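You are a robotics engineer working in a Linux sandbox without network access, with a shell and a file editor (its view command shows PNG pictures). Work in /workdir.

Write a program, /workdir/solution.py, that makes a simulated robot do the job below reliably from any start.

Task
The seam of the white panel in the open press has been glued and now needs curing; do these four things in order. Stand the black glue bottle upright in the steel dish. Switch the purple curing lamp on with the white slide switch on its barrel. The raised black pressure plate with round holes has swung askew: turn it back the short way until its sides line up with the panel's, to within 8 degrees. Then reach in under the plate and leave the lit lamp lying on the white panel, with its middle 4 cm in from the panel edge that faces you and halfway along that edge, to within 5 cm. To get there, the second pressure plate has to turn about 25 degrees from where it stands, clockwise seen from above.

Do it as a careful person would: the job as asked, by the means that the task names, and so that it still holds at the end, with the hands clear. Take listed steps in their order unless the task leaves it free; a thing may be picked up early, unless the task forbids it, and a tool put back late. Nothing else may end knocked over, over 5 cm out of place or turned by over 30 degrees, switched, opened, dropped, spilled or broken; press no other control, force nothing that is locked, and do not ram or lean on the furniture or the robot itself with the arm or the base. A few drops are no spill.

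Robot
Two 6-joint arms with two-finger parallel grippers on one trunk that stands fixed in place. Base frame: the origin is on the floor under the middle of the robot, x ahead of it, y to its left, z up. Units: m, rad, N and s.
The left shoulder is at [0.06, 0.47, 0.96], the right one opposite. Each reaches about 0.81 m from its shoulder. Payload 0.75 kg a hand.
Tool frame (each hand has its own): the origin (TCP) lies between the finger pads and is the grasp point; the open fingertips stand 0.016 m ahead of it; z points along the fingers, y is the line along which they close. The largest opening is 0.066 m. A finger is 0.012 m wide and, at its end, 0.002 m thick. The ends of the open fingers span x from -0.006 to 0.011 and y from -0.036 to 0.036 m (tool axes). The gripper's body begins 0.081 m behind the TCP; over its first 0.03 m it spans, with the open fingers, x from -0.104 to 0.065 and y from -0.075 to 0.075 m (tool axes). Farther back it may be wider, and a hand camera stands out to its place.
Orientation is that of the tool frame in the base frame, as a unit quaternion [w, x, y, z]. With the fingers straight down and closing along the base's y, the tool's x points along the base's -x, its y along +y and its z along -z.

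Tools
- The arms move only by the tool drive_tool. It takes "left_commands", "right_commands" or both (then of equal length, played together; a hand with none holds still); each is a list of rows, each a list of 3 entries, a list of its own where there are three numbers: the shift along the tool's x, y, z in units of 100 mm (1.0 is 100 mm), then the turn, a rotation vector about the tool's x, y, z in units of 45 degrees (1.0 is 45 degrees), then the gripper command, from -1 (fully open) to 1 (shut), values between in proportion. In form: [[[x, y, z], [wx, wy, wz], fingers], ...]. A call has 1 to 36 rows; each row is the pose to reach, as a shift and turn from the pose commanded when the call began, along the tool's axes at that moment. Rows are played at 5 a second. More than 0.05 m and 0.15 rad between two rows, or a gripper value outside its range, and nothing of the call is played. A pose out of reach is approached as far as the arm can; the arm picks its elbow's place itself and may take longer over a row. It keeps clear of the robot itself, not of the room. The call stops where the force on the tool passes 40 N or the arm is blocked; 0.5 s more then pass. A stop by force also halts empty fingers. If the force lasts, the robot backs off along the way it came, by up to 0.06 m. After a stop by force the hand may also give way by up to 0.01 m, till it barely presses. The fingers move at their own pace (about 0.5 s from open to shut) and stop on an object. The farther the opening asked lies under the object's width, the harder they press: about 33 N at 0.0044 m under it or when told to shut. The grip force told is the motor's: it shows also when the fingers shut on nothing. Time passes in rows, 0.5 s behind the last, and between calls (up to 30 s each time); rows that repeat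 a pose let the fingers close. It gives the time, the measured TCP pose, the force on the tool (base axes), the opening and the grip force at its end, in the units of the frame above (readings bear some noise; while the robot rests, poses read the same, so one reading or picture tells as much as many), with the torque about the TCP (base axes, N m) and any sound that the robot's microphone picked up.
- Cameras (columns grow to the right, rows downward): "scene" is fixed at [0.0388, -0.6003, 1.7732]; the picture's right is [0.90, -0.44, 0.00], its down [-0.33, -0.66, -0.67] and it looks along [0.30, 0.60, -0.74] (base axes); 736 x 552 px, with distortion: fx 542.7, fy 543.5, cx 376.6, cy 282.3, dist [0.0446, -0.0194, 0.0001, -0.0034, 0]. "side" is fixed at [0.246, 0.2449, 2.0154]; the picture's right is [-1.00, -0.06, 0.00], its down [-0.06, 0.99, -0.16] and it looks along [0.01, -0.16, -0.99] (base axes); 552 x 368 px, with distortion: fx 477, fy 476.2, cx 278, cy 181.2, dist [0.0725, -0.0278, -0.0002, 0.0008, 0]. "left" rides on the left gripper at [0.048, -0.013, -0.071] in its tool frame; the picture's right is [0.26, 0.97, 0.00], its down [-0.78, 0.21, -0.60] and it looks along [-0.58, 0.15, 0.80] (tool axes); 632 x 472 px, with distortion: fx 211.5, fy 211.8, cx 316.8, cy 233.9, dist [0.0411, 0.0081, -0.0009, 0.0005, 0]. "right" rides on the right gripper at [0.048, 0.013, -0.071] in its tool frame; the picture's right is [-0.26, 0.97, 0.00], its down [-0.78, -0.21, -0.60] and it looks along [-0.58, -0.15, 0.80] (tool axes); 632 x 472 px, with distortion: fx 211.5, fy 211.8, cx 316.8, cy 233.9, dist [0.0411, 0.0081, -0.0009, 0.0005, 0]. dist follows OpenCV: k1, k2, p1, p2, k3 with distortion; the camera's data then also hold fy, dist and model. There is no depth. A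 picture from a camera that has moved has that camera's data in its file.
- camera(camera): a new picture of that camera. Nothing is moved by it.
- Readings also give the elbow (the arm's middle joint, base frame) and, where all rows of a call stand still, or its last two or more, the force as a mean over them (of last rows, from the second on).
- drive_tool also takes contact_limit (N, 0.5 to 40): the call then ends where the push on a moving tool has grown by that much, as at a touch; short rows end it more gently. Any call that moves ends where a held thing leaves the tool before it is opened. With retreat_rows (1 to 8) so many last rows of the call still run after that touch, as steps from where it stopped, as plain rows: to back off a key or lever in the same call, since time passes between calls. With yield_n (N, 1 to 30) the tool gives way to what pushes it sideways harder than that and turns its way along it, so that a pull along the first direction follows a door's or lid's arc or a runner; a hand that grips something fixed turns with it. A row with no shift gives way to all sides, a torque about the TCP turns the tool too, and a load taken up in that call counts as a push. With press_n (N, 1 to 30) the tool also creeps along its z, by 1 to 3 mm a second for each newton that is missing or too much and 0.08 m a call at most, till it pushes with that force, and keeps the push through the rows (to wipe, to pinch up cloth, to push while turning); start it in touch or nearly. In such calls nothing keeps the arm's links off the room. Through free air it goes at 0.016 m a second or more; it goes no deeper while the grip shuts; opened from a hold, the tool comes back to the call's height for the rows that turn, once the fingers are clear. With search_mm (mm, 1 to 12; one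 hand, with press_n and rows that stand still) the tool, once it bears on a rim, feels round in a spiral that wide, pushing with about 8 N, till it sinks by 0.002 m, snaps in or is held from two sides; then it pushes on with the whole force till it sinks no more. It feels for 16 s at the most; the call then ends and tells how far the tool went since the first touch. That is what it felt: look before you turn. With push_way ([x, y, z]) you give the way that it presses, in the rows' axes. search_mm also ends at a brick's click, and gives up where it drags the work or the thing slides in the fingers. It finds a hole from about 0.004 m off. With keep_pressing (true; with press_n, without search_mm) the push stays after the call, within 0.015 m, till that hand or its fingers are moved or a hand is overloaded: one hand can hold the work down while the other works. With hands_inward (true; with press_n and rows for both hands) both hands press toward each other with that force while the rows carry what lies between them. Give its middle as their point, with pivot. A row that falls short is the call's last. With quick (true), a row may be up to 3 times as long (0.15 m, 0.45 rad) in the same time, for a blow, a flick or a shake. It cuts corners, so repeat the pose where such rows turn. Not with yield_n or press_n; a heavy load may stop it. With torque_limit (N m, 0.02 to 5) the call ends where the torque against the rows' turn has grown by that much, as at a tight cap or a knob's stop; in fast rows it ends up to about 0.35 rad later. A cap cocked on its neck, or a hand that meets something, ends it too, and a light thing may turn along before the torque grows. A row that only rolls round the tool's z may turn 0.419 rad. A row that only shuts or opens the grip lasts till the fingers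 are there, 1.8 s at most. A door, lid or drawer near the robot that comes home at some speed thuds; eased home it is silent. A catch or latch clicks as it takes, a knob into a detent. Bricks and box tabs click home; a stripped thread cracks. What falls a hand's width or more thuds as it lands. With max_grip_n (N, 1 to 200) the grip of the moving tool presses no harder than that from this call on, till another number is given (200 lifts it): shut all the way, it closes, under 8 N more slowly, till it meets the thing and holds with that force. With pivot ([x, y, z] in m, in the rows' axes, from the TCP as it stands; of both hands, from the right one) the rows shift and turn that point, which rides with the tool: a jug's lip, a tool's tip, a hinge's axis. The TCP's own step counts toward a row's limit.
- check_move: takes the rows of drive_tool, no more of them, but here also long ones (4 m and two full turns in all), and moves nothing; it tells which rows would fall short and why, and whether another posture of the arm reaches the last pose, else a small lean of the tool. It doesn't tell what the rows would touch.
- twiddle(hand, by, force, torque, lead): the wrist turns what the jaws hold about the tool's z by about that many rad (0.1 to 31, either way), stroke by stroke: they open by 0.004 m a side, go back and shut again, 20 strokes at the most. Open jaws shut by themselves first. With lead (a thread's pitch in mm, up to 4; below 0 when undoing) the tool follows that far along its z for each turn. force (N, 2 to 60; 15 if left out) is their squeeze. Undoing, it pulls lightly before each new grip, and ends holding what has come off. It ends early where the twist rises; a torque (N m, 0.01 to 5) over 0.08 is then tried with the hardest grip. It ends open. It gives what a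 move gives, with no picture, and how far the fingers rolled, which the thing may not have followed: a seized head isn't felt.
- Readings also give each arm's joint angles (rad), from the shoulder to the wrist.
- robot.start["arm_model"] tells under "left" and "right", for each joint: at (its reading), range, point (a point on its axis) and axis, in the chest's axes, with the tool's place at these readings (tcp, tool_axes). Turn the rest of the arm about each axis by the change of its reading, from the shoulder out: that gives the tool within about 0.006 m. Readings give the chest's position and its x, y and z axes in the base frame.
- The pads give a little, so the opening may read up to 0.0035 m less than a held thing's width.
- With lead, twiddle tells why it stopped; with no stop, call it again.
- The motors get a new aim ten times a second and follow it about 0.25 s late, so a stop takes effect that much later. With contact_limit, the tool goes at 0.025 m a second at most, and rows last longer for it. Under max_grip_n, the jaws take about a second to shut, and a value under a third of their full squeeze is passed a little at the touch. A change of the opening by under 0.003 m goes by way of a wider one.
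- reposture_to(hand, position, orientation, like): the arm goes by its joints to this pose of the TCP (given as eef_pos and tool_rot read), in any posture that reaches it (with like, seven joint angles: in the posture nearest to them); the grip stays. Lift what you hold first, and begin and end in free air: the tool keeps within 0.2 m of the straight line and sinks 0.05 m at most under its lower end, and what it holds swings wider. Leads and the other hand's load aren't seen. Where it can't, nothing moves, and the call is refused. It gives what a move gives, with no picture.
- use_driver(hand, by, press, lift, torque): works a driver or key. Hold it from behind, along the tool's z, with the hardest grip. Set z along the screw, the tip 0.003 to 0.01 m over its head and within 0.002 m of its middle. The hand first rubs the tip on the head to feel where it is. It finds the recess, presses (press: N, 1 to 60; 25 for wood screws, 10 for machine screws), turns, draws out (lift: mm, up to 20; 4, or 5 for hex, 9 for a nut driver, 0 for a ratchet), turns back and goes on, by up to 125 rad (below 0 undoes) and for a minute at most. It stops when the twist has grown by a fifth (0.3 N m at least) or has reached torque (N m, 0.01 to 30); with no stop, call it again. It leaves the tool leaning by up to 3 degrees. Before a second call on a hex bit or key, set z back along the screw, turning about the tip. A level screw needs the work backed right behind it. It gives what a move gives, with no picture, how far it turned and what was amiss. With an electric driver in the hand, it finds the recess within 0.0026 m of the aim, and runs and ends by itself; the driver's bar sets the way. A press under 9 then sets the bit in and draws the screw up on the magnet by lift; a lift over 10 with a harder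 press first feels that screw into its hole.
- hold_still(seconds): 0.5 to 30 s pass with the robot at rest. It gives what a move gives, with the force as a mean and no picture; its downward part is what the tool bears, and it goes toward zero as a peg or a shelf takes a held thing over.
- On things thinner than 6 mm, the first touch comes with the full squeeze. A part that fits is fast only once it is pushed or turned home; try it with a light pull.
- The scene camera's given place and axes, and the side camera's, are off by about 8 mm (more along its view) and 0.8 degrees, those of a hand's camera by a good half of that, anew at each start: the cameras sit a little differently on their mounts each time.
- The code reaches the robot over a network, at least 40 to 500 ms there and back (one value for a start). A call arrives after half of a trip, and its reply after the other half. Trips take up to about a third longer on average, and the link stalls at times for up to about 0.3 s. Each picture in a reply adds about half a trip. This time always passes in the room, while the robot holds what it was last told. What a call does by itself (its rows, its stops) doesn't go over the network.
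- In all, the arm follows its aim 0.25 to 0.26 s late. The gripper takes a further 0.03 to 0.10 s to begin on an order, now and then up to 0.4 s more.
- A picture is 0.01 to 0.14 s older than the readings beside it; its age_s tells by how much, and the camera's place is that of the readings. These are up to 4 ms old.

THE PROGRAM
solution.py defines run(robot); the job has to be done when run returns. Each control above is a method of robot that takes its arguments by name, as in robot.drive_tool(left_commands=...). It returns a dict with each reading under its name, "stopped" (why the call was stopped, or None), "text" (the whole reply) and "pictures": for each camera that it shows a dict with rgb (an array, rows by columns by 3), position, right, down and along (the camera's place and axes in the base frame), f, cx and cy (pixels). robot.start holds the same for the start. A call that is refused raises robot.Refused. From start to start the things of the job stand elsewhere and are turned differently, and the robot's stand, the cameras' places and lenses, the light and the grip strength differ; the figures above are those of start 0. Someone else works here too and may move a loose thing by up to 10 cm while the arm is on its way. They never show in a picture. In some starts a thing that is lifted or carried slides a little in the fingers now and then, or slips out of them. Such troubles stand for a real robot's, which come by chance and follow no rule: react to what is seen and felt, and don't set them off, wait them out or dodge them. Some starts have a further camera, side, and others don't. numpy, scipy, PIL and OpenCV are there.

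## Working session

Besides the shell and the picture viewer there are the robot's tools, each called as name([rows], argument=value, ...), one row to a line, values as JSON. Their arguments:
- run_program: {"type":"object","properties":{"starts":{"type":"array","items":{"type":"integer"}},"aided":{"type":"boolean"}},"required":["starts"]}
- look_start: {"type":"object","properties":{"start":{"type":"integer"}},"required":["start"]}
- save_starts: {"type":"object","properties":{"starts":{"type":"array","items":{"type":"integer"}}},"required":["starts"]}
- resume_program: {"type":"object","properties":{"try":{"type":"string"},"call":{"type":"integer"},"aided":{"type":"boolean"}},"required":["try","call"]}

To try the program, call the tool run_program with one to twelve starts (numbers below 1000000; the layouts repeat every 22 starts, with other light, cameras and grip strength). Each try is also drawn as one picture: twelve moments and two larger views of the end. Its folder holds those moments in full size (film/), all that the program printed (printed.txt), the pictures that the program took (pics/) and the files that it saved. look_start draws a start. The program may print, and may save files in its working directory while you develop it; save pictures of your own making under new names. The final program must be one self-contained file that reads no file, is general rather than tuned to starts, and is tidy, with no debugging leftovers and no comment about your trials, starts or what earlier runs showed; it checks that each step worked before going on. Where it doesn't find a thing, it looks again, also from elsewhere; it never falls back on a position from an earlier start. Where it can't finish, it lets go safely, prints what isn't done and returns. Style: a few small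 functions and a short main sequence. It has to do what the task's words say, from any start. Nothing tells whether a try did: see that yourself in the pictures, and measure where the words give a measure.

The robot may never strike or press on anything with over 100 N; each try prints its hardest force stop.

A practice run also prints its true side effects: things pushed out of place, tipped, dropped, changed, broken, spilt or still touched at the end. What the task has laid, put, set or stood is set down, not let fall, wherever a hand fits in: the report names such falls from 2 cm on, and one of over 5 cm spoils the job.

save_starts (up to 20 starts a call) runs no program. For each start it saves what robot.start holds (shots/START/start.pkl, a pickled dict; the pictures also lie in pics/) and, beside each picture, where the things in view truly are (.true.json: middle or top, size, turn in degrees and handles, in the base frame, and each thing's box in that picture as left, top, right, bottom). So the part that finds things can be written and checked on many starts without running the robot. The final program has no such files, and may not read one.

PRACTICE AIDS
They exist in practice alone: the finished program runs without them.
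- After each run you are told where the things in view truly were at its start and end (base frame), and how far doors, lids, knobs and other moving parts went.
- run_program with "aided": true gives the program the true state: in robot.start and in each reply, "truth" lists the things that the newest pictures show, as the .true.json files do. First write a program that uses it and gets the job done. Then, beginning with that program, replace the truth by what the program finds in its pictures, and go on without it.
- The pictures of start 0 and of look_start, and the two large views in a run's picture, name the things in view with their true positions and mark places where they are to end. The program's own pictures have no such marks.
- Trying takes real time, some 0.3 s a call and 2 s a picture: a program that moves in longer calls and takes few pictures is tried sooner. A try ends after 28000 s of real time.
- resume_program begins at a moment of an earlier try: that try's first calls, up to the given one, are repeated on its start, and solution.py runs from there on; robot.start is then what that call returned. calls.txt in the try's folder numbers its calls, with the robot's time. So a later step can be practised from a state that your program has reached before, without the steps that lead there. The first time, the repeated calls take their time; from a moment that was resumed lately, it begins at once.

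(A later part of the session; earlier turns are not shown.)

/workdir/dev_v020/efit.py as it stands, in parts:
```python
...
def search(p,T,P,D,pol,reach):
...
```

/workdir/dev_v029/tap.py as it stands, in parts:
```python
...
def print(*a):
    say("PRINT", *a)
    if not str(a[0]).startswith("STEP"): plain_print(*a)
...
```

View /workdir/ends031.png

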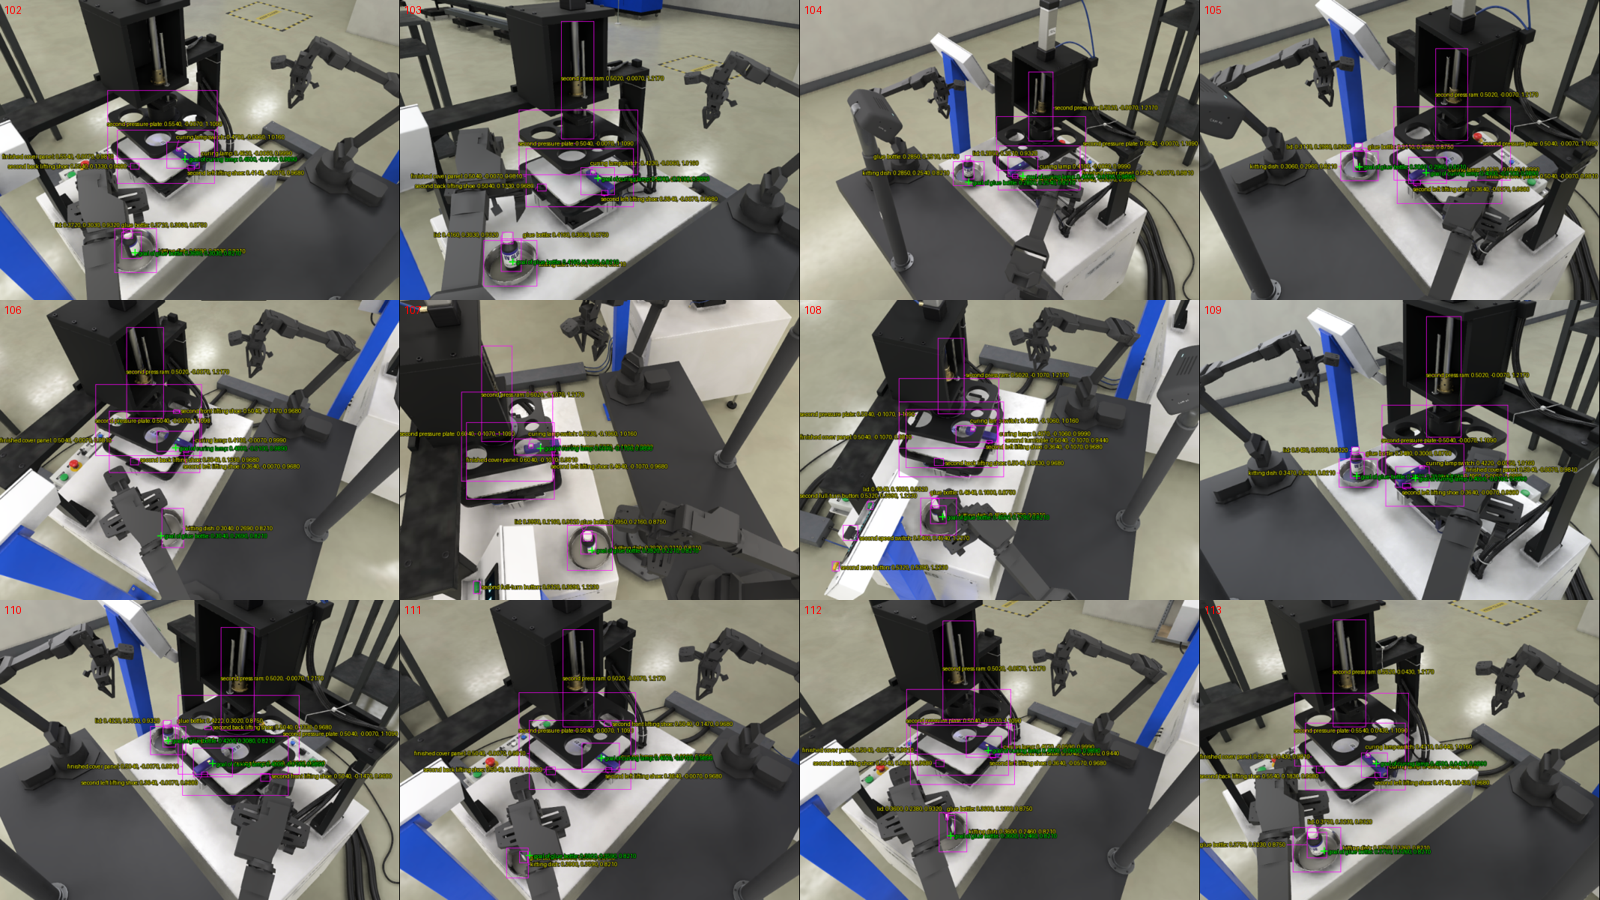

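View /workdir/runs/031_start107/film.png

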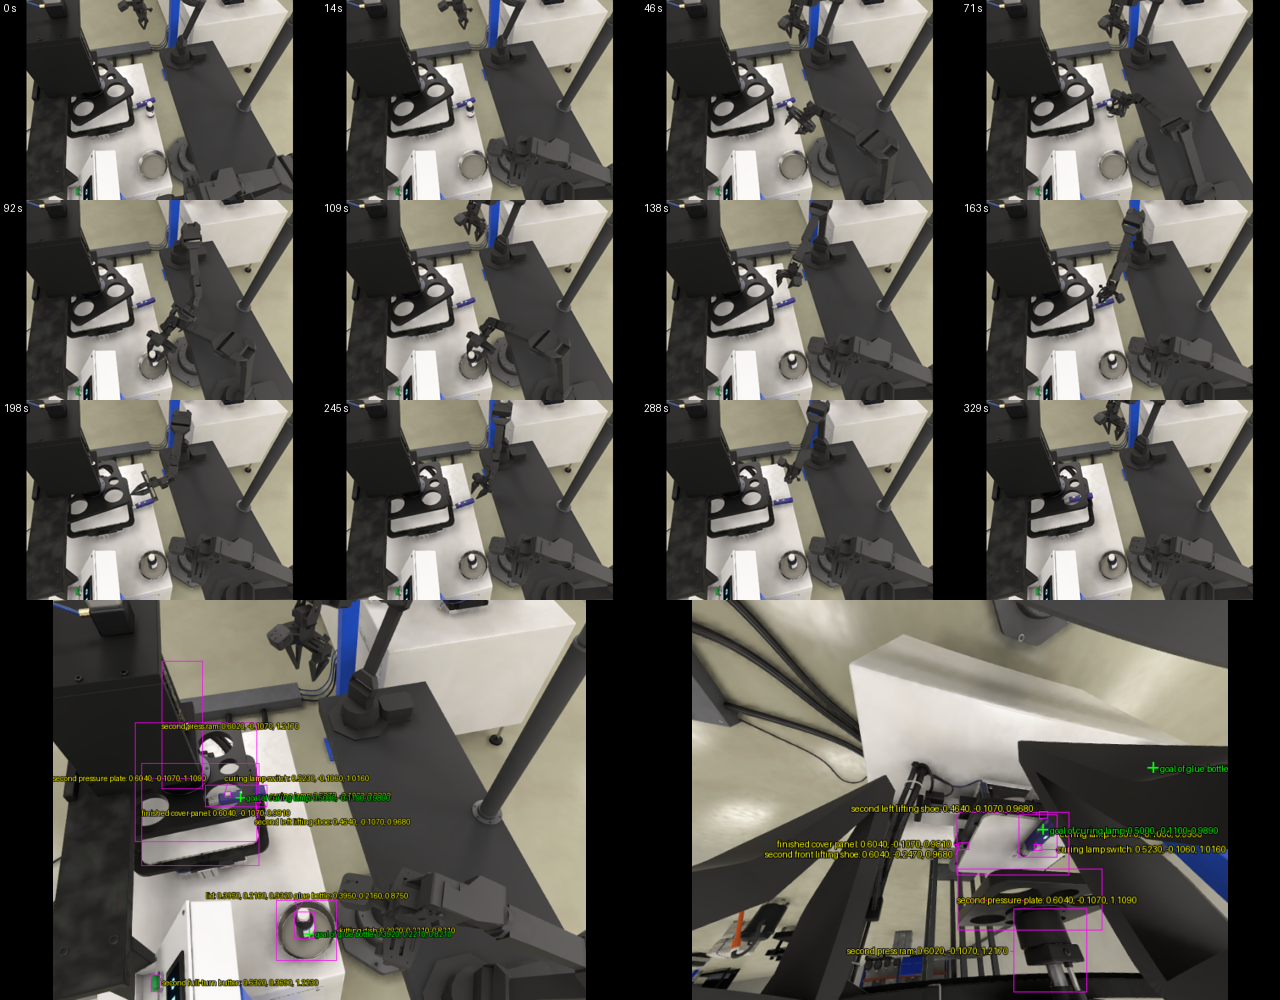

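View /workdir/runs/031_start108/film.png

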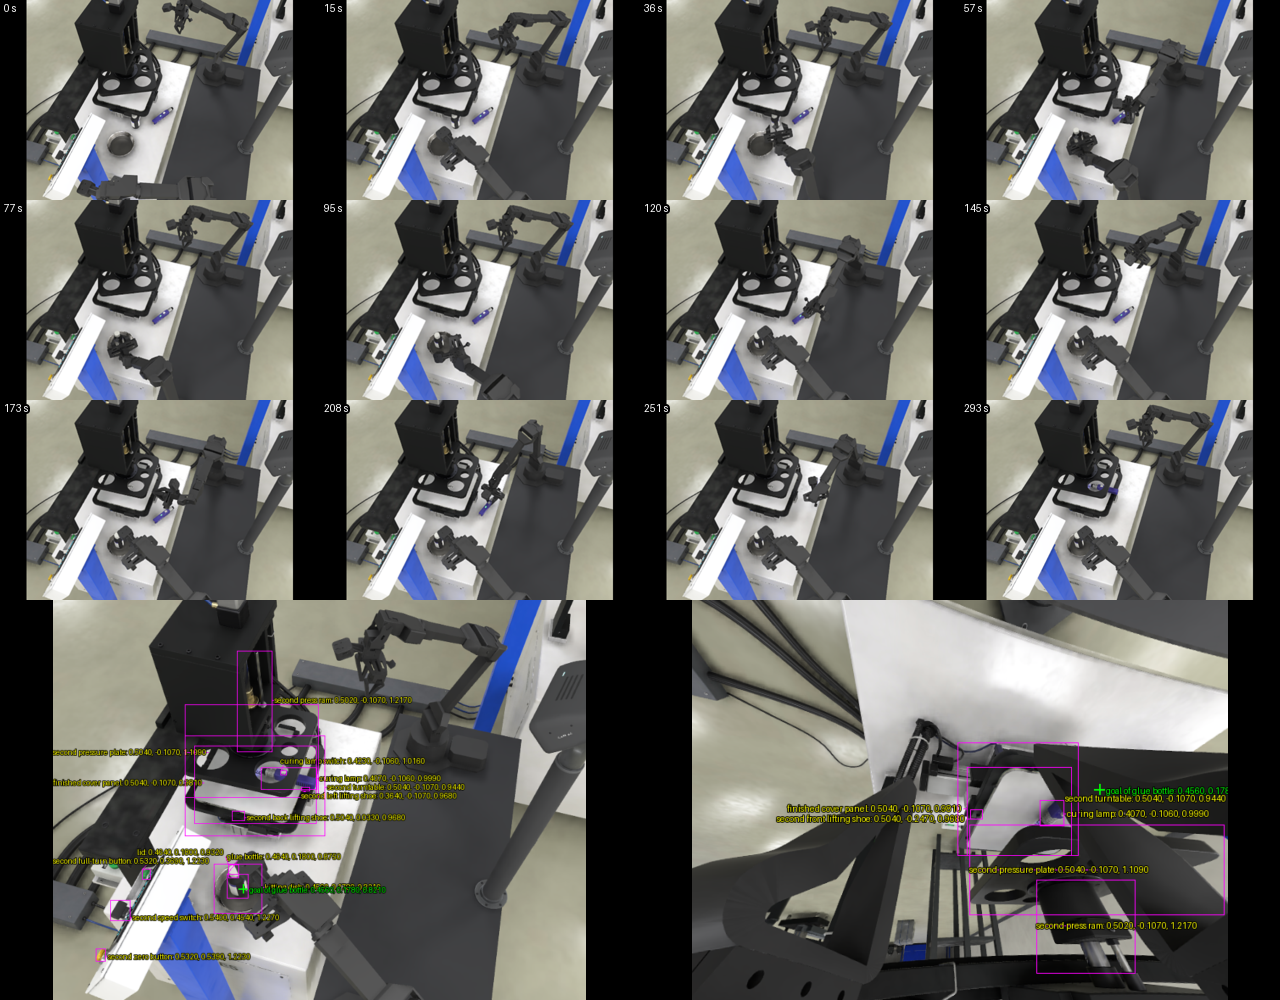

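```bash
cd /workdir && python - <<'E'
from PIL import Image,ImageDraw
import glob,os
for n in (107,108,110,113):
    fs=sorted(f for f in glob.glob(f'runs/031_start{n}/pics/*.png') if 'left' in f or 'right' in f)
    print(n,len(fs),[os.path.basename(f)[:-4] for f in fs])
    cols=7;w,h=270,202
    W=Image.new('RGB',(cols*w,((len(fs)+cols-1)//cols)*h))
    for k,f in enumerate(fs):
        c=Image.open(f).convert('RGB').resize((w,h));d=ImageDraw.Draw(c);d.rectangle((0,0,70,12),fill=0);d.text((2,0),os.path.basename(f)[:-4],fill=(255,255,0))
        W.paste(c,(w*(k%cols),h*(k//cols)))
    W.save(f'hand{n}.png')
E
awk '{printf "%s:%s%s ", $1,$2,($4=="camera"?"C":"")}' runs/031_start108/calls.txt
```

```text
107 37 ['000_left', '000_right', '005_left', '009_right', '012_left', '015_left', '017_left', '021_left', '025_left', '028_left', '035_left', '040_left', '043_left', '048_right', '074_left', '079_left', '084_right', '087_right', '089_right', '120_right', '129_right', '143_right', '145_right', '150_right', '153_right', '159_right', '165_right', '170_right', '174_right', '178_right', '181_right', '187_right', '194_right', '197_right', '200_right', '208_right', '214_right']
108 34 ['000_left', '000_right', '005_left', '009_right', '013_left', '017_left', '020_left', '026_left', '032_left', '035_left', '039_right', '066_left', '073_left', '077_right', '080_right', '082_right', '108_right', '116_right', '131_right', '133_right', '137_right', '139_right', '146_right', '154_right', '158_right', '166_right', '171_right', '176_right', '180_right', '185_right', '192_right', '197_right', '206_right', '211_right']
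110 37 ['000_left', '000_right', '005_left', '009_right', '013_left', '016_left', '018_left', '024_left', '029_left', '033_left', '039_right', '065_left', '070_left', '074_right', '077_right', '079_right', '082_right', '084_right', '087_right', '111_right', '119_left', '135_left', '141_right', '144_right', '147_right', '154_right', '161_right', '169_right', '175_right', '180_right', '182_right', '187_right', '203_right', '207_right', '211_right', '221_right', '226_right']
113 38 ['000_left', '000_right', '005_left', '009_right', '013_left', '016_left', '019_left', '025_left', '030_left', '035_left', '039_right', '062_left', '067_left', '069_left', '073_left', '076_left', '078_left', '081_left', '083_left', '109_left', '117_left', '133_left', '136_left', '139_left', '145_right', '148_right', '153_right', '165_right', '173_right', '182_right', '187_right', '193_right', '196_right', '203_right', '209_right', '214_right', '222_right', '228_left']
1:0.3C 2:0.4C 3:8.1 4:8.2C 5:11.9 6:14.7 7:14.8C 8:17.4 9:21.1 10:21.1C 11:28.5 12:31.5 13:31.6C 14:36.2 15:36.3C 16:38.0 17:39.2 18:40.8 19:41.8 20:41.9C 21:44.3 22:45.6 23:47.0 24:48.0 25:48.1C 26:50.0 27:51.2 28:51.3C 29:57.4 30:59.8 31:59.9C 32:66.0 33:68.1 34:69.3 35:70.1 36:70.9 37:71.7 38:72.7 39:73.4 40:74.2 41:75.0 42:75.8 43:76.6 44:77.4 45:78.1 46:78.9 47:79.7 48:80.5 49:81.3 50:82.1 51:82.9 52:83.6 53:84.4 54:84.5C 55:87.4 56:89.4 57:95.0 58:99.9 59:100.0C 60:104.7 61:108.1 62:108.1C 63:113.7 64:113.7C 65:116.9 66:117.0C 67:119.2 68:120.3 69:121.1 70:121.9 71:122.7 72:123.5 73:124.3 74:125.1 75:125.8 76:126.8 77:127.6 78:128.4 79:129.2 80:130.0 81:130.8 82:131.5 83:132.3 84:133.1 85:133.9 86:134.7 87:135.9 88:138.5 89:138.6C 90:144.5 91:147.3 92:149.1 93:154.7 94:156.5 95:156.5C 96:158.4 97:160.2 98:162.0 99:163.8 100:165.5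 101:167.5 102:169.7 103:170.7 104:171.7 105:173.3 106:175.1 107:178.2 108:178.3C 109:181.8 110:181.9C 111:186.7 112:190.8 113:190.9C 114:195.1 115:195.2C 116:197.1 117:197.9 118:198.9 119:200.5 120:201.5 121:201.6C 122:204.0 123:205.4 124:206.8 125:208.2 126:209.6 127:211.0 128:211.1C 129:213.3 130:214.7 131:215.7 132:215.8C 133:217.2 134:218.1 135:218.8 136:219.6 137:220.4 138:221.2 139:221.3C 140:224.2 141:226.0 142:228.4 143:230.1 144:230.1C 145:234.2 146:239.8 147:244.6 148:244.7C 149:250.6 150:253.1 151:253.2C 152:254.9 153:256.1 154:257.7 155:258.7 156:258.8C 157:261.3 158:262.7 159:264.1 160:265.5 161:266.7 162:266.8C 163:268.8 164:270.2 165:271.6 166:273.0 167:273.0C 168:274.6 169:275.5 170:276.4 171:277.1 172:277.9 173:278.7 174:279.5 175:279.6C 176:282.0 177:283.8 178:286.2 179:288.0 180:288.1C 181:293.4 
```

View /workdir/hand107.png

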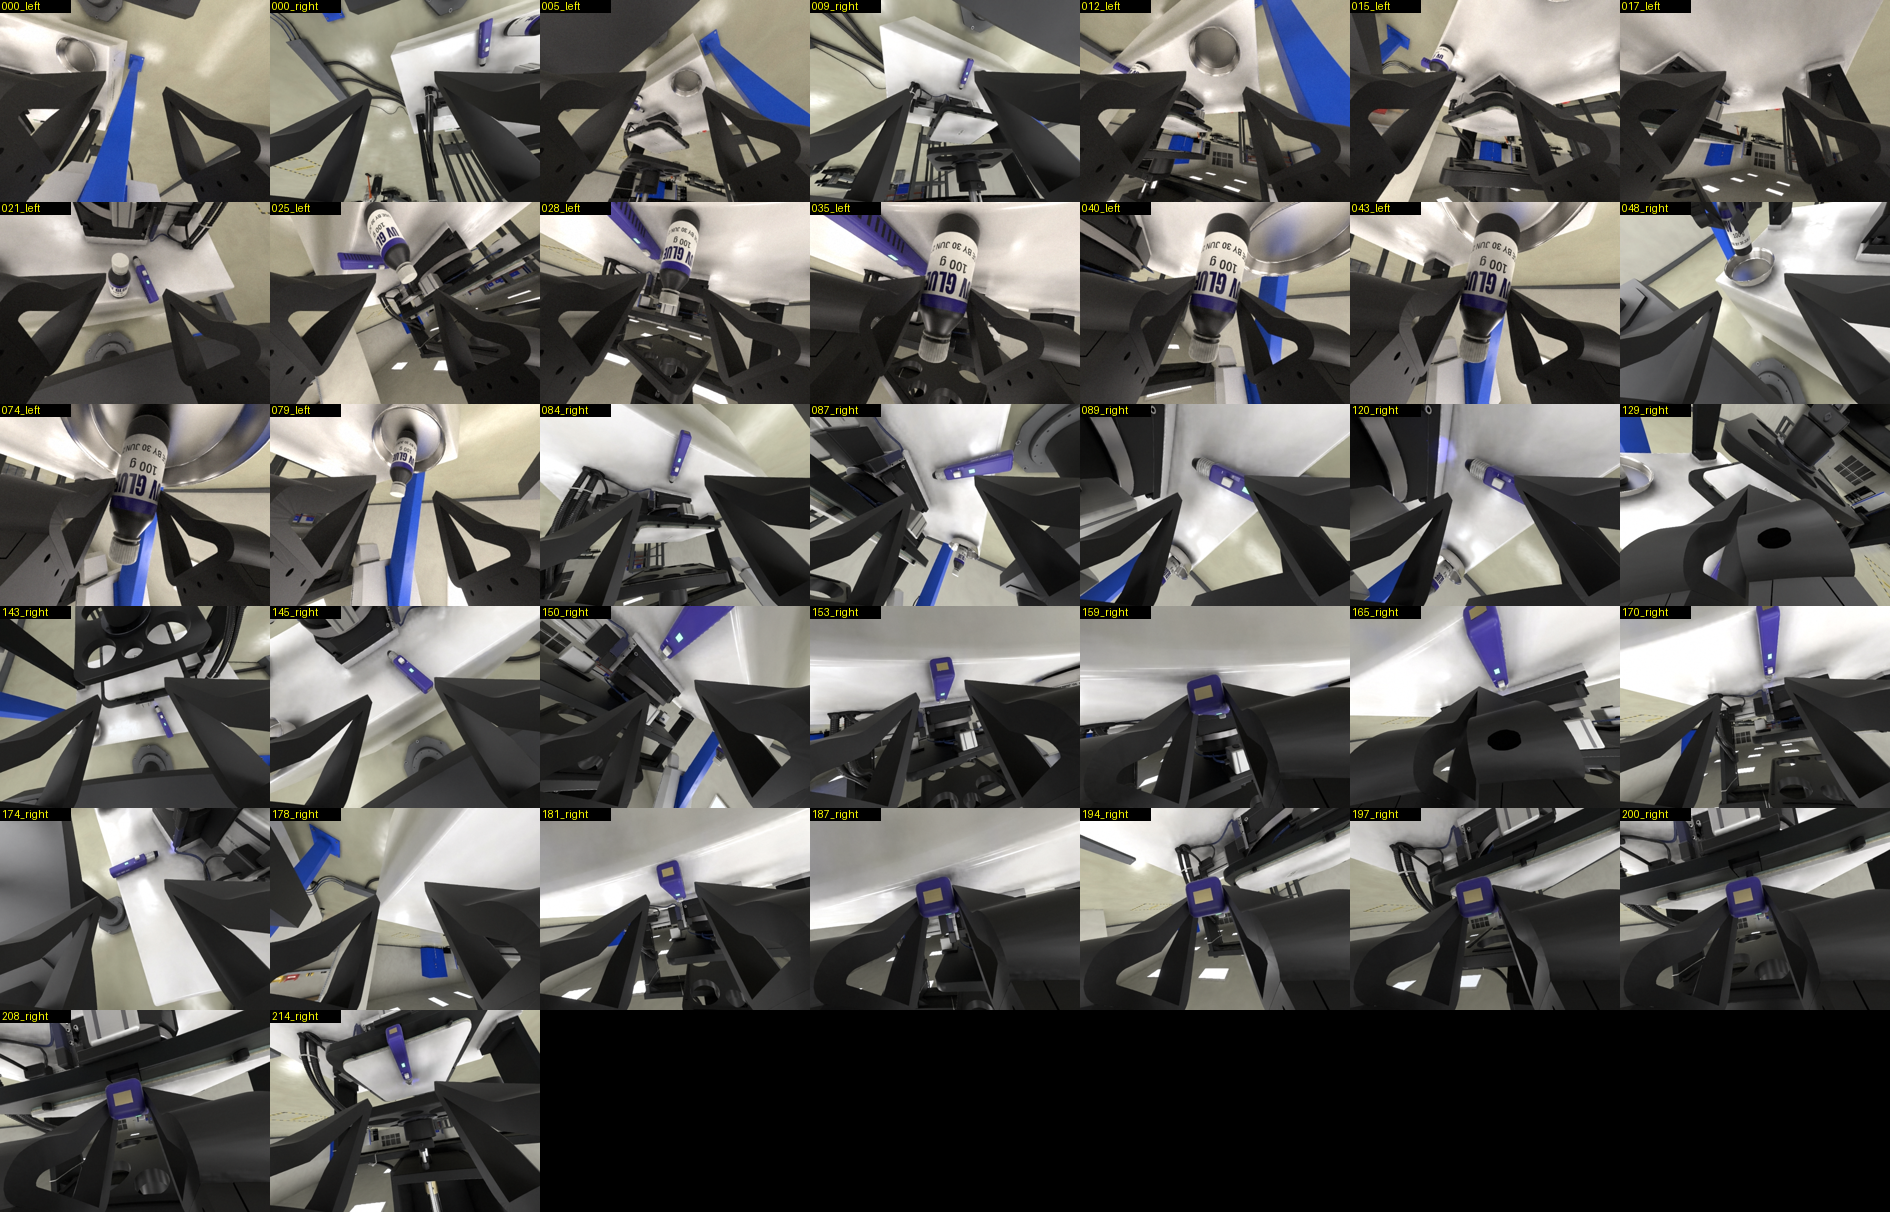

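View /workdir/hand108.png

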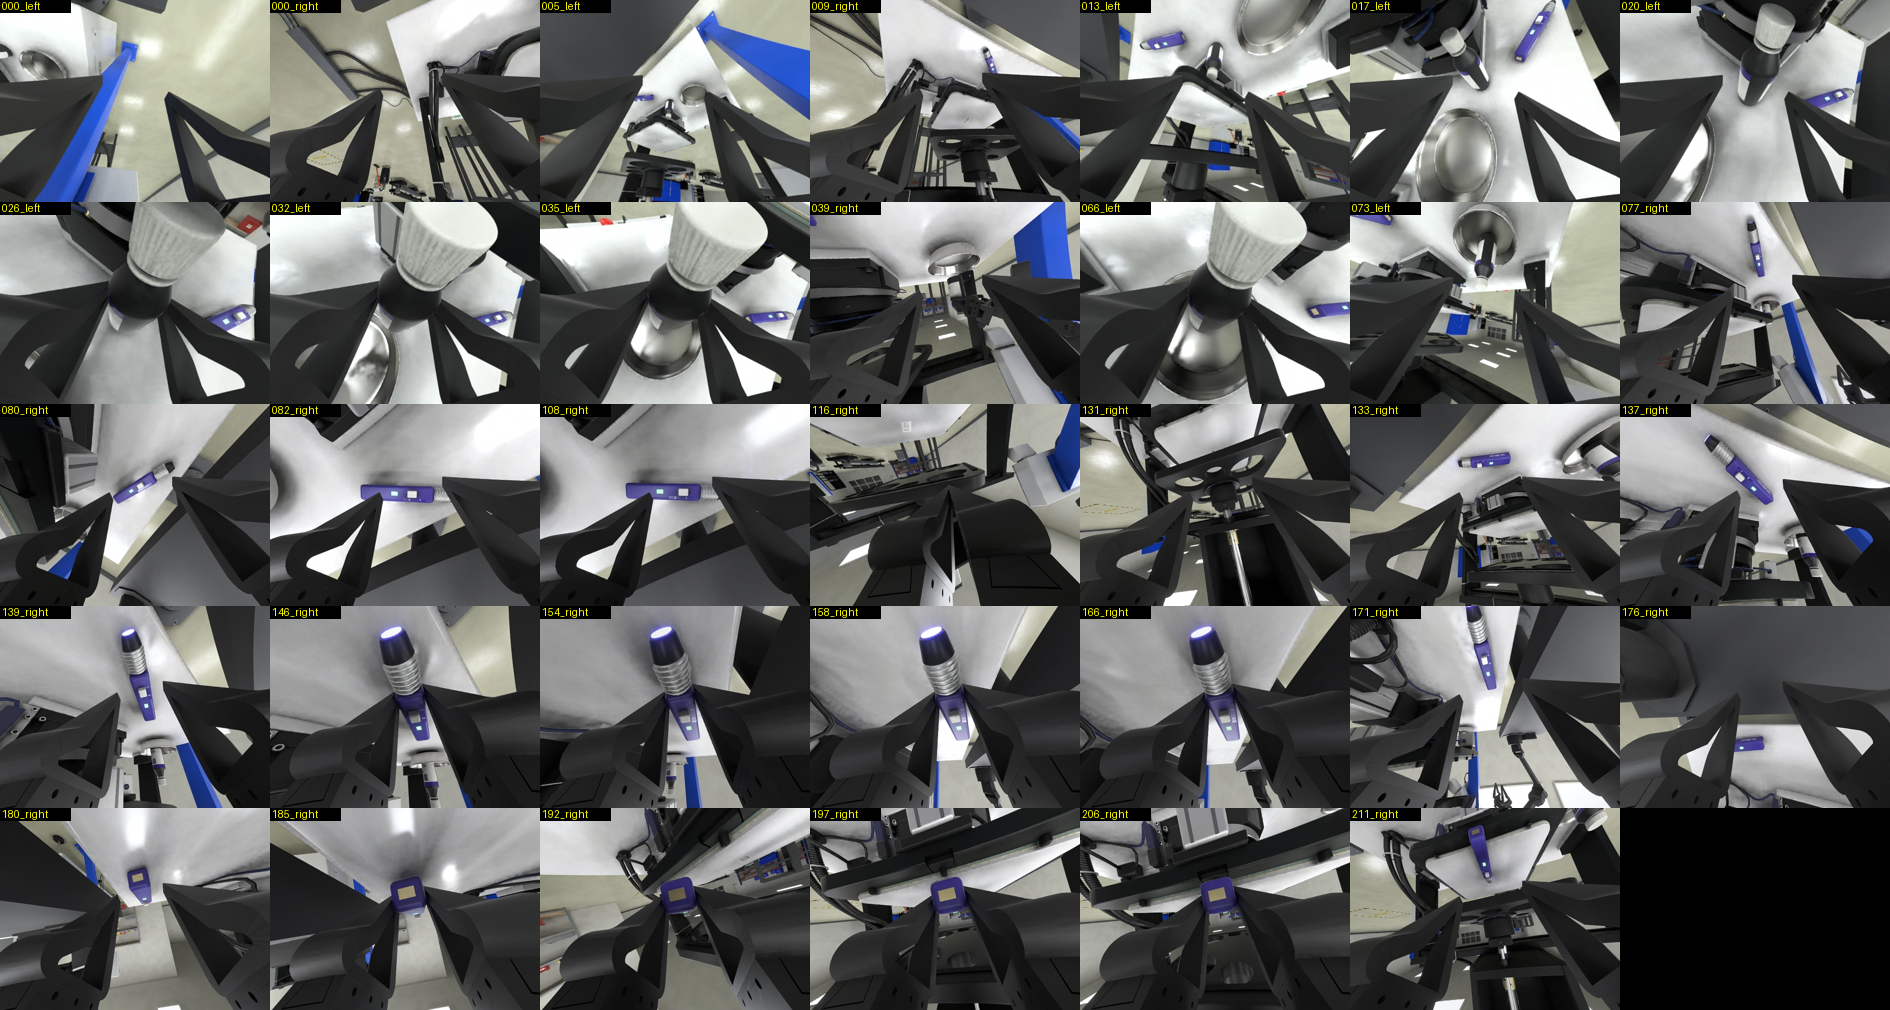

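```bash
cd /workdir && cmp solution.py final_031.py && printf 'def run(robot):\n    print(robot.start["text"][:600])\n' > solution.py
```

```text
(no output)
```

resume_program(try="031_start108", call=104, aided=true)

```text
start 108: the program ran to its end; ended at 172 s after 0 calls; force stops 0; side effects: press2 plate is still touched; picture: runs/032_start108/film.png
truly, at the start (base frame, m): glue bottle middle [0.425, 0.029, 0.861], turned 38.0 degrees; kitting dish middle [0.456, 0.178, 0.821], turned 90.0 degrees; curing lamp switch middle [0.285, -0.088, 0.83], slid to 0.0 (shut 0.0, open 0.008); second pressure plate middle [0.504, -0.107, 1.109], turned to 25.0 degrees (shut 0.0, open 360.0); curing lamp middle [0.29, -0.081, 0.813], turned -122.0 degrees; finished cover panel middle [0.504, -0.107, 0.981], turned 0.0 degrees; second zero button middle [0.532, 0.539, 1.223], slid to -0.0 (shut 0.0, open 0.004); second speed switch middle [0.54, 0.454, 1.227], turned to 90.0 degrees (shut 0.0, open 90.0); second full-turn button middle [0.532, 0.369, 1.223], slid to -0.0 (shut 0.0, open 0.004); second front lifting shoe middle [0.504, -0.247, 0.968], slid to -0.0 (shut 0.0, open 0.022); second left lifting shoe middle [0.364, -0.107, 0.968], slid to -0.0 (shut 0.0, open 0.022); second press ram middle [0.502, -0.107, 1.217], slid to 0.11 (shut -0.008, open 0.11)
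truly, at the end (base frame, m): glue bottle middle [0.464, 0.18, 0.875], turned 50.0 degrees; kitting dish middle [0.456, 0.178, 0.821], turned 90.0 degrees; curing lamp switch middle [0.278, -0.102, 0.83], slid to 0.008 (shut 0.0, open 0.008); second pressure plate middle [0.504, -0.107, 1.109], turned to 0.1 degrees (shut 0.0, open 360.0); curing lamp middle [0.286, -0.089, 0.813], turned -122.0 degrees; finished cover panel middle [0.504, -0.107, 0.981], turned 0.0 degrees; second left lifting shoe middle [0.364, -0.107, 0.968], slid to -0.0 (shut 0.0, open 0.022); second press ram middle [0.502, -0.107, 1.217], slid to 0.11 (shut -0.008, open 0.11); second back lifting shoe middle [0.504, 0.033, 0.968], slid to -0.0 (shut 0.0, open 0.022); second turntable middle [0.504, -0.107, 0.944], turned to 0.0 degrees (shut 0.0, open 360.0); second full-turn button middle [0.532, 0.369, 1.223], slid to -0.0 (shut 0.0, open 0.004); lid middle [0.464, 0.18, 0.932], turned 50.0 degrees; second speed switch middle [0.54, 0.454, 1.227], turned to 90.0 degrees (shut 0.0, open 90.0); second front lifting shoe middle [0.504, -0.247, 0.968], slid to -0.0 (shut 0.0, open 0.022); second zero button middle [0.532, 0.539, 1.223], slid to -0.0 (shut 0.0, open 0.004); second right lifting shoe middle [0.644, -0.107, 0.968], slid to -0.0 (shut 0.0, open 0.022)
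truly, parts that move: curing lamp switch slides from 0 (shut) to 8 (open) mm: 0 at the start, 0 to 8 on the way, 8 at the end; second pressure plate turns from 0 (shut) to 360 (open) degrees: 25 at the start, 0.1 to 25 on the way, 0.1 at the end; second zero button slides from 0 (shut) to 4 (open) mm: -0 at the start, -0 to -0 on the way, -0 at the end; second speed switch turns from 0 (shut) to 90 (open) degrees: 90 at the start, 90 to 90 on the way, 90 at the end; second full-turn button slides from 0 (shut) to 4 (open) mm: -0 at the start, -0 to -0 on the way, -0 at the end; second front lifting shoe slides from 0 (shut) to 22 (open) mm: -0 at the start, -0 to -0 on the way, -0 at the end; second left lifting shoe slides from 0 (shut) to 22 (open) mm: -0 at the start, -0 to -0 on the way, -0 at the end; second press ram slides from -8 (shut) to 110 (open) mm: 110 at the start, 110 to 110 on the way, 110 at the end
t: 171.7
left_eef_pos: [0.2629, 0.3582, 1.1607]
left_tool_rot: [0.083, 0.232, 0.969, -0.015]
left_contact_force: [0.9, -0.7, 0.9]
left_moment: [-0.03, -0.02, -0.01]
left_opening: 0.0658
left_grip_force: 0.2
left_joint angles: [0.518, -0.473, 0.0, 1.691, -0.017, 1.756, 0.042]
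left_elbow: [-0.013, 0.5109, 1.254]
right_eef_pos: [0.3501, -0.0195, 1.1108]
right_tool_rot: [0.634, 0.011, 0.773, -0.016]
right_contact_force: [-14.7, 21.8, 2.5]
right_moment: [-0.02, 0.04, -0.17]
right_opening: 0.0
right_grip_force: 25.8
right_joint angles: [1.368, 0.41, 0.0, 1.368, -1.407, 1.372, 1.733]
right_elbow: [0.
```

resume_program(try="031_start108", call=110, aided=true)

```text
start 108: the program ran to its end; ended at 182 s after 0 calls; force stops 0; side effects: none; picture: runs/033_start108/film.png
truly, at the start (base frame, m): glue bottle middle [0.425, 0.029, 0.861], turned 38.0 degrees; kitting dish middle [0.456, 0.178, 0.821], turned 90.0 degrees; curing lamp switch middle [0.285, -0.088, 0.83], slid to 0.0 (shut 0.0, open 0.008); second pressure plate middle [0.504, -0.107, 1.109], turned to 25.0 degrees (shut 0.0, open 360.0); curing lamp middle [0.29, -0.081, 0.813], turned -122.0 degrees; finished cover panel middle [0.504, -0.107, 0.981], turned 0.0 degrees; second zero button middle [0.532, 0.539, 1.223], slid to -0.0 (shut 0.0, open 0.004); second speed switch middle [0.54, 0.454, 1.227], turned to 90.0 degrees (shut 0.0, open 90.0); second full-turn button middle [0.532, 0.369, 1.223], slid to -0.0 (shut 0.0, open 0.004); second front lifting shoe middle [0.504, -0.247, 0.968], slid to -0.0 (shut 0.0, open 0.022); second left lifting shoe middle [0.364, -0.107, 0.968], slid to -0.0 (shut 0.0, open 0.022); second press ram middle [0.502, -0.107, 1.217], slid to 0.11 (shut -0.008, open 0.11)
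truly, at the end (base frame, m): glue bottle middle [0.464, 0.18, 0.875], turned 50.0 degrees; kitting dish middle [0.456, 0.178, 0.821], turned 90.0 degrees; curing lamp switch middle [0.278, -0.102, 0.83], slid to 0.008 (shut 0.0, open 0.008); second pressure plate middle [0.504, -0.107, 1.109], turned to 1.4 degrees (shut 0.0, open 360.0); curing lamp middle [0.286, -0.089, 0.813], turned -122.0 degrees; finished cover panel middle [0.504, -0.107, 0.981], turned 0.0 degrees; second left lifting shoe middle [0.364, -0.107, 0.968], slid to -0.0 (shut 0.0, open 0.022); second full-turn button middle [0.532, 0.369, 1.223], slid to -0.0 (shut 0.0, open 0.004); second speed switch middle [0.54, 0.454, 1.227], turned to 90.0 degrees (shut 0.0, open 90.0); second back lifting shoe middle [0.504, 0.033, 0.968], slid to -0.0 (shut 0.0, open 0.022); second turntable middle [0.504, -0.107, 0.944], turned to 0.0 degrees (shut 0.0, open 360.0); second zero button middle [0.532, 0.539, 1.223], slid to -0.0 (shut 0.0, open 0.004); lid middle [0.464, 0.18, 0.932], turned 50.0 degrees; second press ram middle [0.502, -0.107, 1.217], slid to 0.11 (shut -0.008, open 0.11); second front lifting shoe middle [0.504, -0.247, 0.968], slid to -0.0 (shut 0.0, open 0.022)
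truly, parts that move: curing lamp switch slides from 0 (shut) to 8 (open) mm: 0 at the start, 0 to 8 on the way, 8 at the end; second pressure plate turns from 0 (shut) to 360 (open) degrees: 25 at the start, 0.1 to 25 on the way, 1.4 at the end; second zero button slides from 0 (shut) to 4 (open) mm: -0 at the start, -0 to -0 on the way, -0 at the end; second speed switch turns from 0 (shut) to 90 (open) degrees: 90 at the start, 90 to 90 on the way, 90 at the end; second full-turn button slides from 0 (shut) to 4 (open) mm: -0 at the start, -0 to -0 on the way, -0 at the end; second front lifting shoe slides from 0 (shut) to 22 (open) mm: -0 at the start, -0 to -0 on the way, -0 at the end; second left lifting shoe slides from 0 (shut) to 22 (open) mm: -0 at the start, -0 to -0 on the way, -0 at the end; second press ram slides from -8 (shut) to 110 (open) mm: 110 at the start, 110 to 110 on the way, 110 at the end
taken
```

resume_program(try="031_start108", call=156, aided=true)

```text
start 108: the program ran to its end; ended at 259 s after 0 calls; force stops 0; side effects: uv lamp is still touched; picture: runs/034_start108/film.png
truly, at the start (base frame, m): glue bottle middle [0.425, 0.029, 0.861], turned 38.0 degrees; kitting dish middle [0.456, 0.178, 0.821], turned 90.0 degrees; curing lamp switch middle [0.285, -0.088, 0.83], slid to 0.0 (shut 0.0, open 0.008); second pressure plate middle [0.504, -0.107, 1.109], turned to 25.0 degrees (shut 0.0, open 360.0); curing lamp middle [0.29, -0.081, 0.813], turned -122.0 degrees; finished cover panel middle [0.504, -0.107, 0.981], turned 0.0 degrees; second zero button middle [0.532, 0.539, 1.223], slid to -0.0 (shut 0.0, open 0.004); second speed switch middle [0.54, 0.454, 1.227], turned to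 90.0 degrees (shut 0.0, open 90.0); second full-turn button middle [0.532, 0.369, 1.223], slid to -0.0 (shut 0.0, open 0.004); second front lifting shoe middle [0.504, -0.247, 0.968], slid to -0.0 (shut 0.0, open 0.022); second left lifting shoe middle [0.364, -0.107, 0.968], slid to -0.0 (shut 0.0, open 0.022); second press ram middle [0.502, -0.107, 1.217], slid to 0.11 (shut -0.008, open 0.11)
truly, at the end (base frame, m): glue bottle middle [0.464, 0.18, 0.875], turned 50.0 degrees; kitting dish middle [0.456, 0.178, 0.821], turned 90.0 degrees; curing lamp switch middle [0.276, -0.327, 0.837], slid to 0.008 (shut 0.0, open 0.008); second pressure plate middle [0.504, -0.107, 1.109], turned to 1.4 degrees (shut 0.0, open 360.0); curing lamp middle [0.273, -0.312, 0.821], turned -80.0 degrees; finished cover panel middle [0.504, -0.107, 0.981], turned 0.0 degrees; second left lifting shoe middle [0.364, -0.107, 0.968], slid to -0.0 (shut 0.0, open 0.022); second full-turn button middle [0.532, 0.369, 1.223], slid to -0.0 (shut 0.0, open 0.004); second front lifting shoe middle [0.504, -0.247, 0.968], slid to -0.0 (shut 0.0, open 0.022); second speed switch middle [0.54, 0.454, 1.227], turned to 90.0 degrees (shut 0.0, open 90.0); second turntable middle [0.504, -0.107, 0.944], turned to 0.0 degrees (shut 0.0, open 360.0); second zero button middle [0.532, 0.539, 1.223], slid to -0.0 (shut 0.0, open 0.004); lid middle [0.464, 0.18, 0.932], turned 50.0 degrees; second back lifting shoe middle [0.504, 0.033, 0.968], slid to -0.0 (shut 0.0, open 0.022); second right lifting shoe middle [0.644, -0.107, 0.968], slid to -0.0 (shut 0.0, open 0.022)
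truly, parts that move: curing lamp switch slides from 0 (shut) to 8 (open) mm: 0 at the start, 0 to 8 on the way, 8 at the end; second pressure plate turns from 0 (shut) to 360 (open) degrees: 25 at the start, 1.4 to 25 on the way, 1.4 at the end; second zero button slides from 0 (shut) to 4 (open) mm: -0 at the start, -0 to -0 on the way, -0 at the end; second speed switch turns from 0 (shut) to 90 (open) degrees: 90 at the start, 90 to 90 on the way, 90 at the end; second full-turn button slides from 0 (shut) to 4 (open) mm: -0 at the start, -0 to -0 on the way, -0 at the end; second front lifting shoe slides from 0 (shut) to 22 (open) mm: -0 at the start, -0 to -0 on the way, -0 at the end; second left lifting shoe slides from 0 (shut) to 22 (open) mm: -0 at the start, -0 to -0 on the way, -0 at the end; second press ram slides from -8 (shut) to 110 (open) mm: 110 at the start, 110 to 110 on the way, 110 at the end
taken
```

```bash
cd /workdir && cp final_031.py solution.py
```

```text
(no output)
```

```bash
cd /workdir && cmp solution.py final_031.py && python - <<'E'
import glob,os,re
has={}
for d in glob.glob('runs/*_start*')+glob.glob('shots/*'):
    n=int(re.search(r'(\d+)$',d).group(1));fs=os.listdir(d+'/pics') if os.path.isdir(d+'/pics') else []
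    if any('scene' in f for f in fs): has[n]=has.get(n,False) or any('side' in f for f in fs)
print(len(has),'starts; without side:',sorted(n for n in has if not has[n]))
from PIL import Image,ImageDraw
sel=[(110,x) for x in '070_left 074_right 077_right 079_right 082_right 084_right 087_right 111_right'.split()]+[(113,x) for x in '067_left 069_left 073_left 076_left 078_left 081_left 083_left 109_left'.split()]
w,h=395,295;W=Image.new('RGB',(4*w,4*h))
for k,(n,x) in enumerate(sel):
    c=Image.open(f'runs/031_start{n}/pics/{x}.png').convert('RGB').resize((w,h));d=ImageDraw.Draw(c);d.rectangle((0,0,100,12),fill=0);d.text((2,0),f'{n} {x}',fill=(255,255,0));W.paste(c,(w*(k%4),h*(k//4)))
W.save('setb031.png')
E
```

```text
114 starts; without side: []
```

View /workdir/setb031.png

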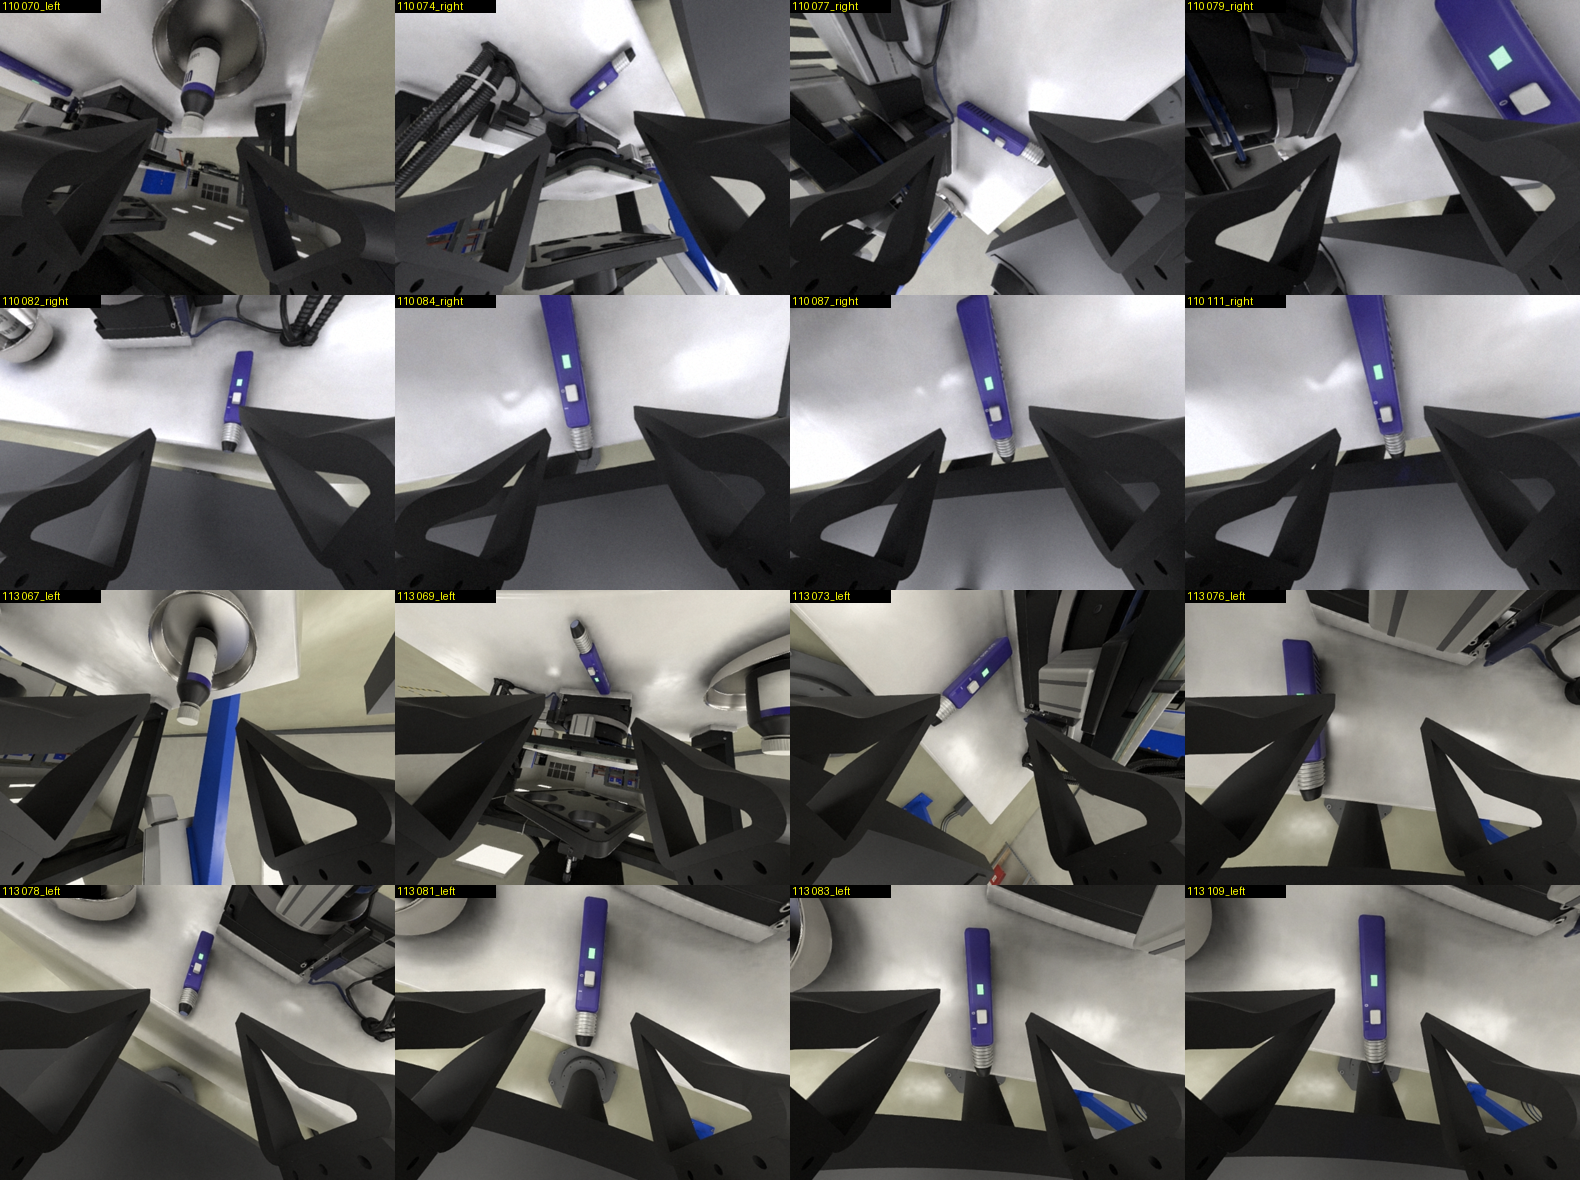

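```bash
cd /workdir && ls shots | wc -l && ls runs/*/log.pkl | wc -l && cat dev/mock.py | head -40 && cat dev/tap.py && grep -h "^press" runs/029_start*/say.txt | head -30
```

```text
56
133
import sys,copy,json,time
import numpy as np
from data import start
def load(*files):
    g={}
    exec(compile(''.join(open('/workdir/dev/'+f).read() for f in ('p1_geom.py','p2_model.py','p3_vision.py','p4_kin.py','p5_arm.py')+files),'/workdir/solution.py','exec'),g);return g
class Mock:
    class Refused(Exception): pass
    def __init__(s,g,n):
        s.g=g;s.start=start(n);s.start['truth']=json.load(open(f'/workdir/shots/{n}/pics/000_scene.true.json'))['things']
        s.r={k:v for k,v in s.start.items() if k not in('pictures','truth')};s.r['stopped']=None;s.rows=0;s.calls=0
    def drive_tool(s,**k):
        g=s.g;s.calls+=1
        for h,m in(('left',-1),('right',1)):
            if h+'_commands' in k:
                sg=np.array([m,1,1,m,1,m]);T=g['links'](np.delete(s.r[h+'_joint angles'],2)*sg)[2];p=np.eye(4)
                assert len(k[h+'_commands'])<=36
                for a,b,c in k[h+'_commands']:
                    D=g['pose'](np.array(a)/10,np.array(b)*np.pi/4);d=g['pose_vector'](np.linalg.inv(p)@D);p=D;s.rows+=1
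                    assert np.linalg.norm(d[:3])<.05 and np.linalg.norm(d[3:])<.15,d
                s.r[h+'_joint angles']=list(np.insert(g['solve'](T@D)*sg,2,0));s.r[h+'_opening']=(1-c)*.033
        return dict(s.r)
    def camera(s,camera): return dict(pictures=s.start['pictures'])

plain_run, plain_print = run, print
def print(*a):
    say("PRINT", *a)
    if not str(a[0]).startswith("STEP"): plain_print(*a)
def run(robot):
    try:
        plain_run(Tap(robot))
    finally:
        pickle.dump((robot.start, LOG), open("log.pkl", "wb"))
        open("say.txt", "w").write("\n".join(e[1] for e in LOG if e[0] == "say"))
press 203.28 [0.5, -0.01] 25.12
press 201.19 [0.55, -0.16] 25.07
press 194.45 [0.5, -0.0] 24.8
press 170.25 [0.5, -0.01] 25.03
press 220.19 [0.5, -0.06] 25.07
press 192.66 [0.55, 0.04] 25.15
press 210.04 [0.5, -0.01] 24.86
press 190.74 [0.5, -0.1] 25.1
press 202.25 [0.5, -0.01] 24.9
press 179.36 [0.5, -0.21] 25.13
press 189.2 [0.5, -0.01] 24.42
press 192.47 [0.5, -0.06] 25.31
```

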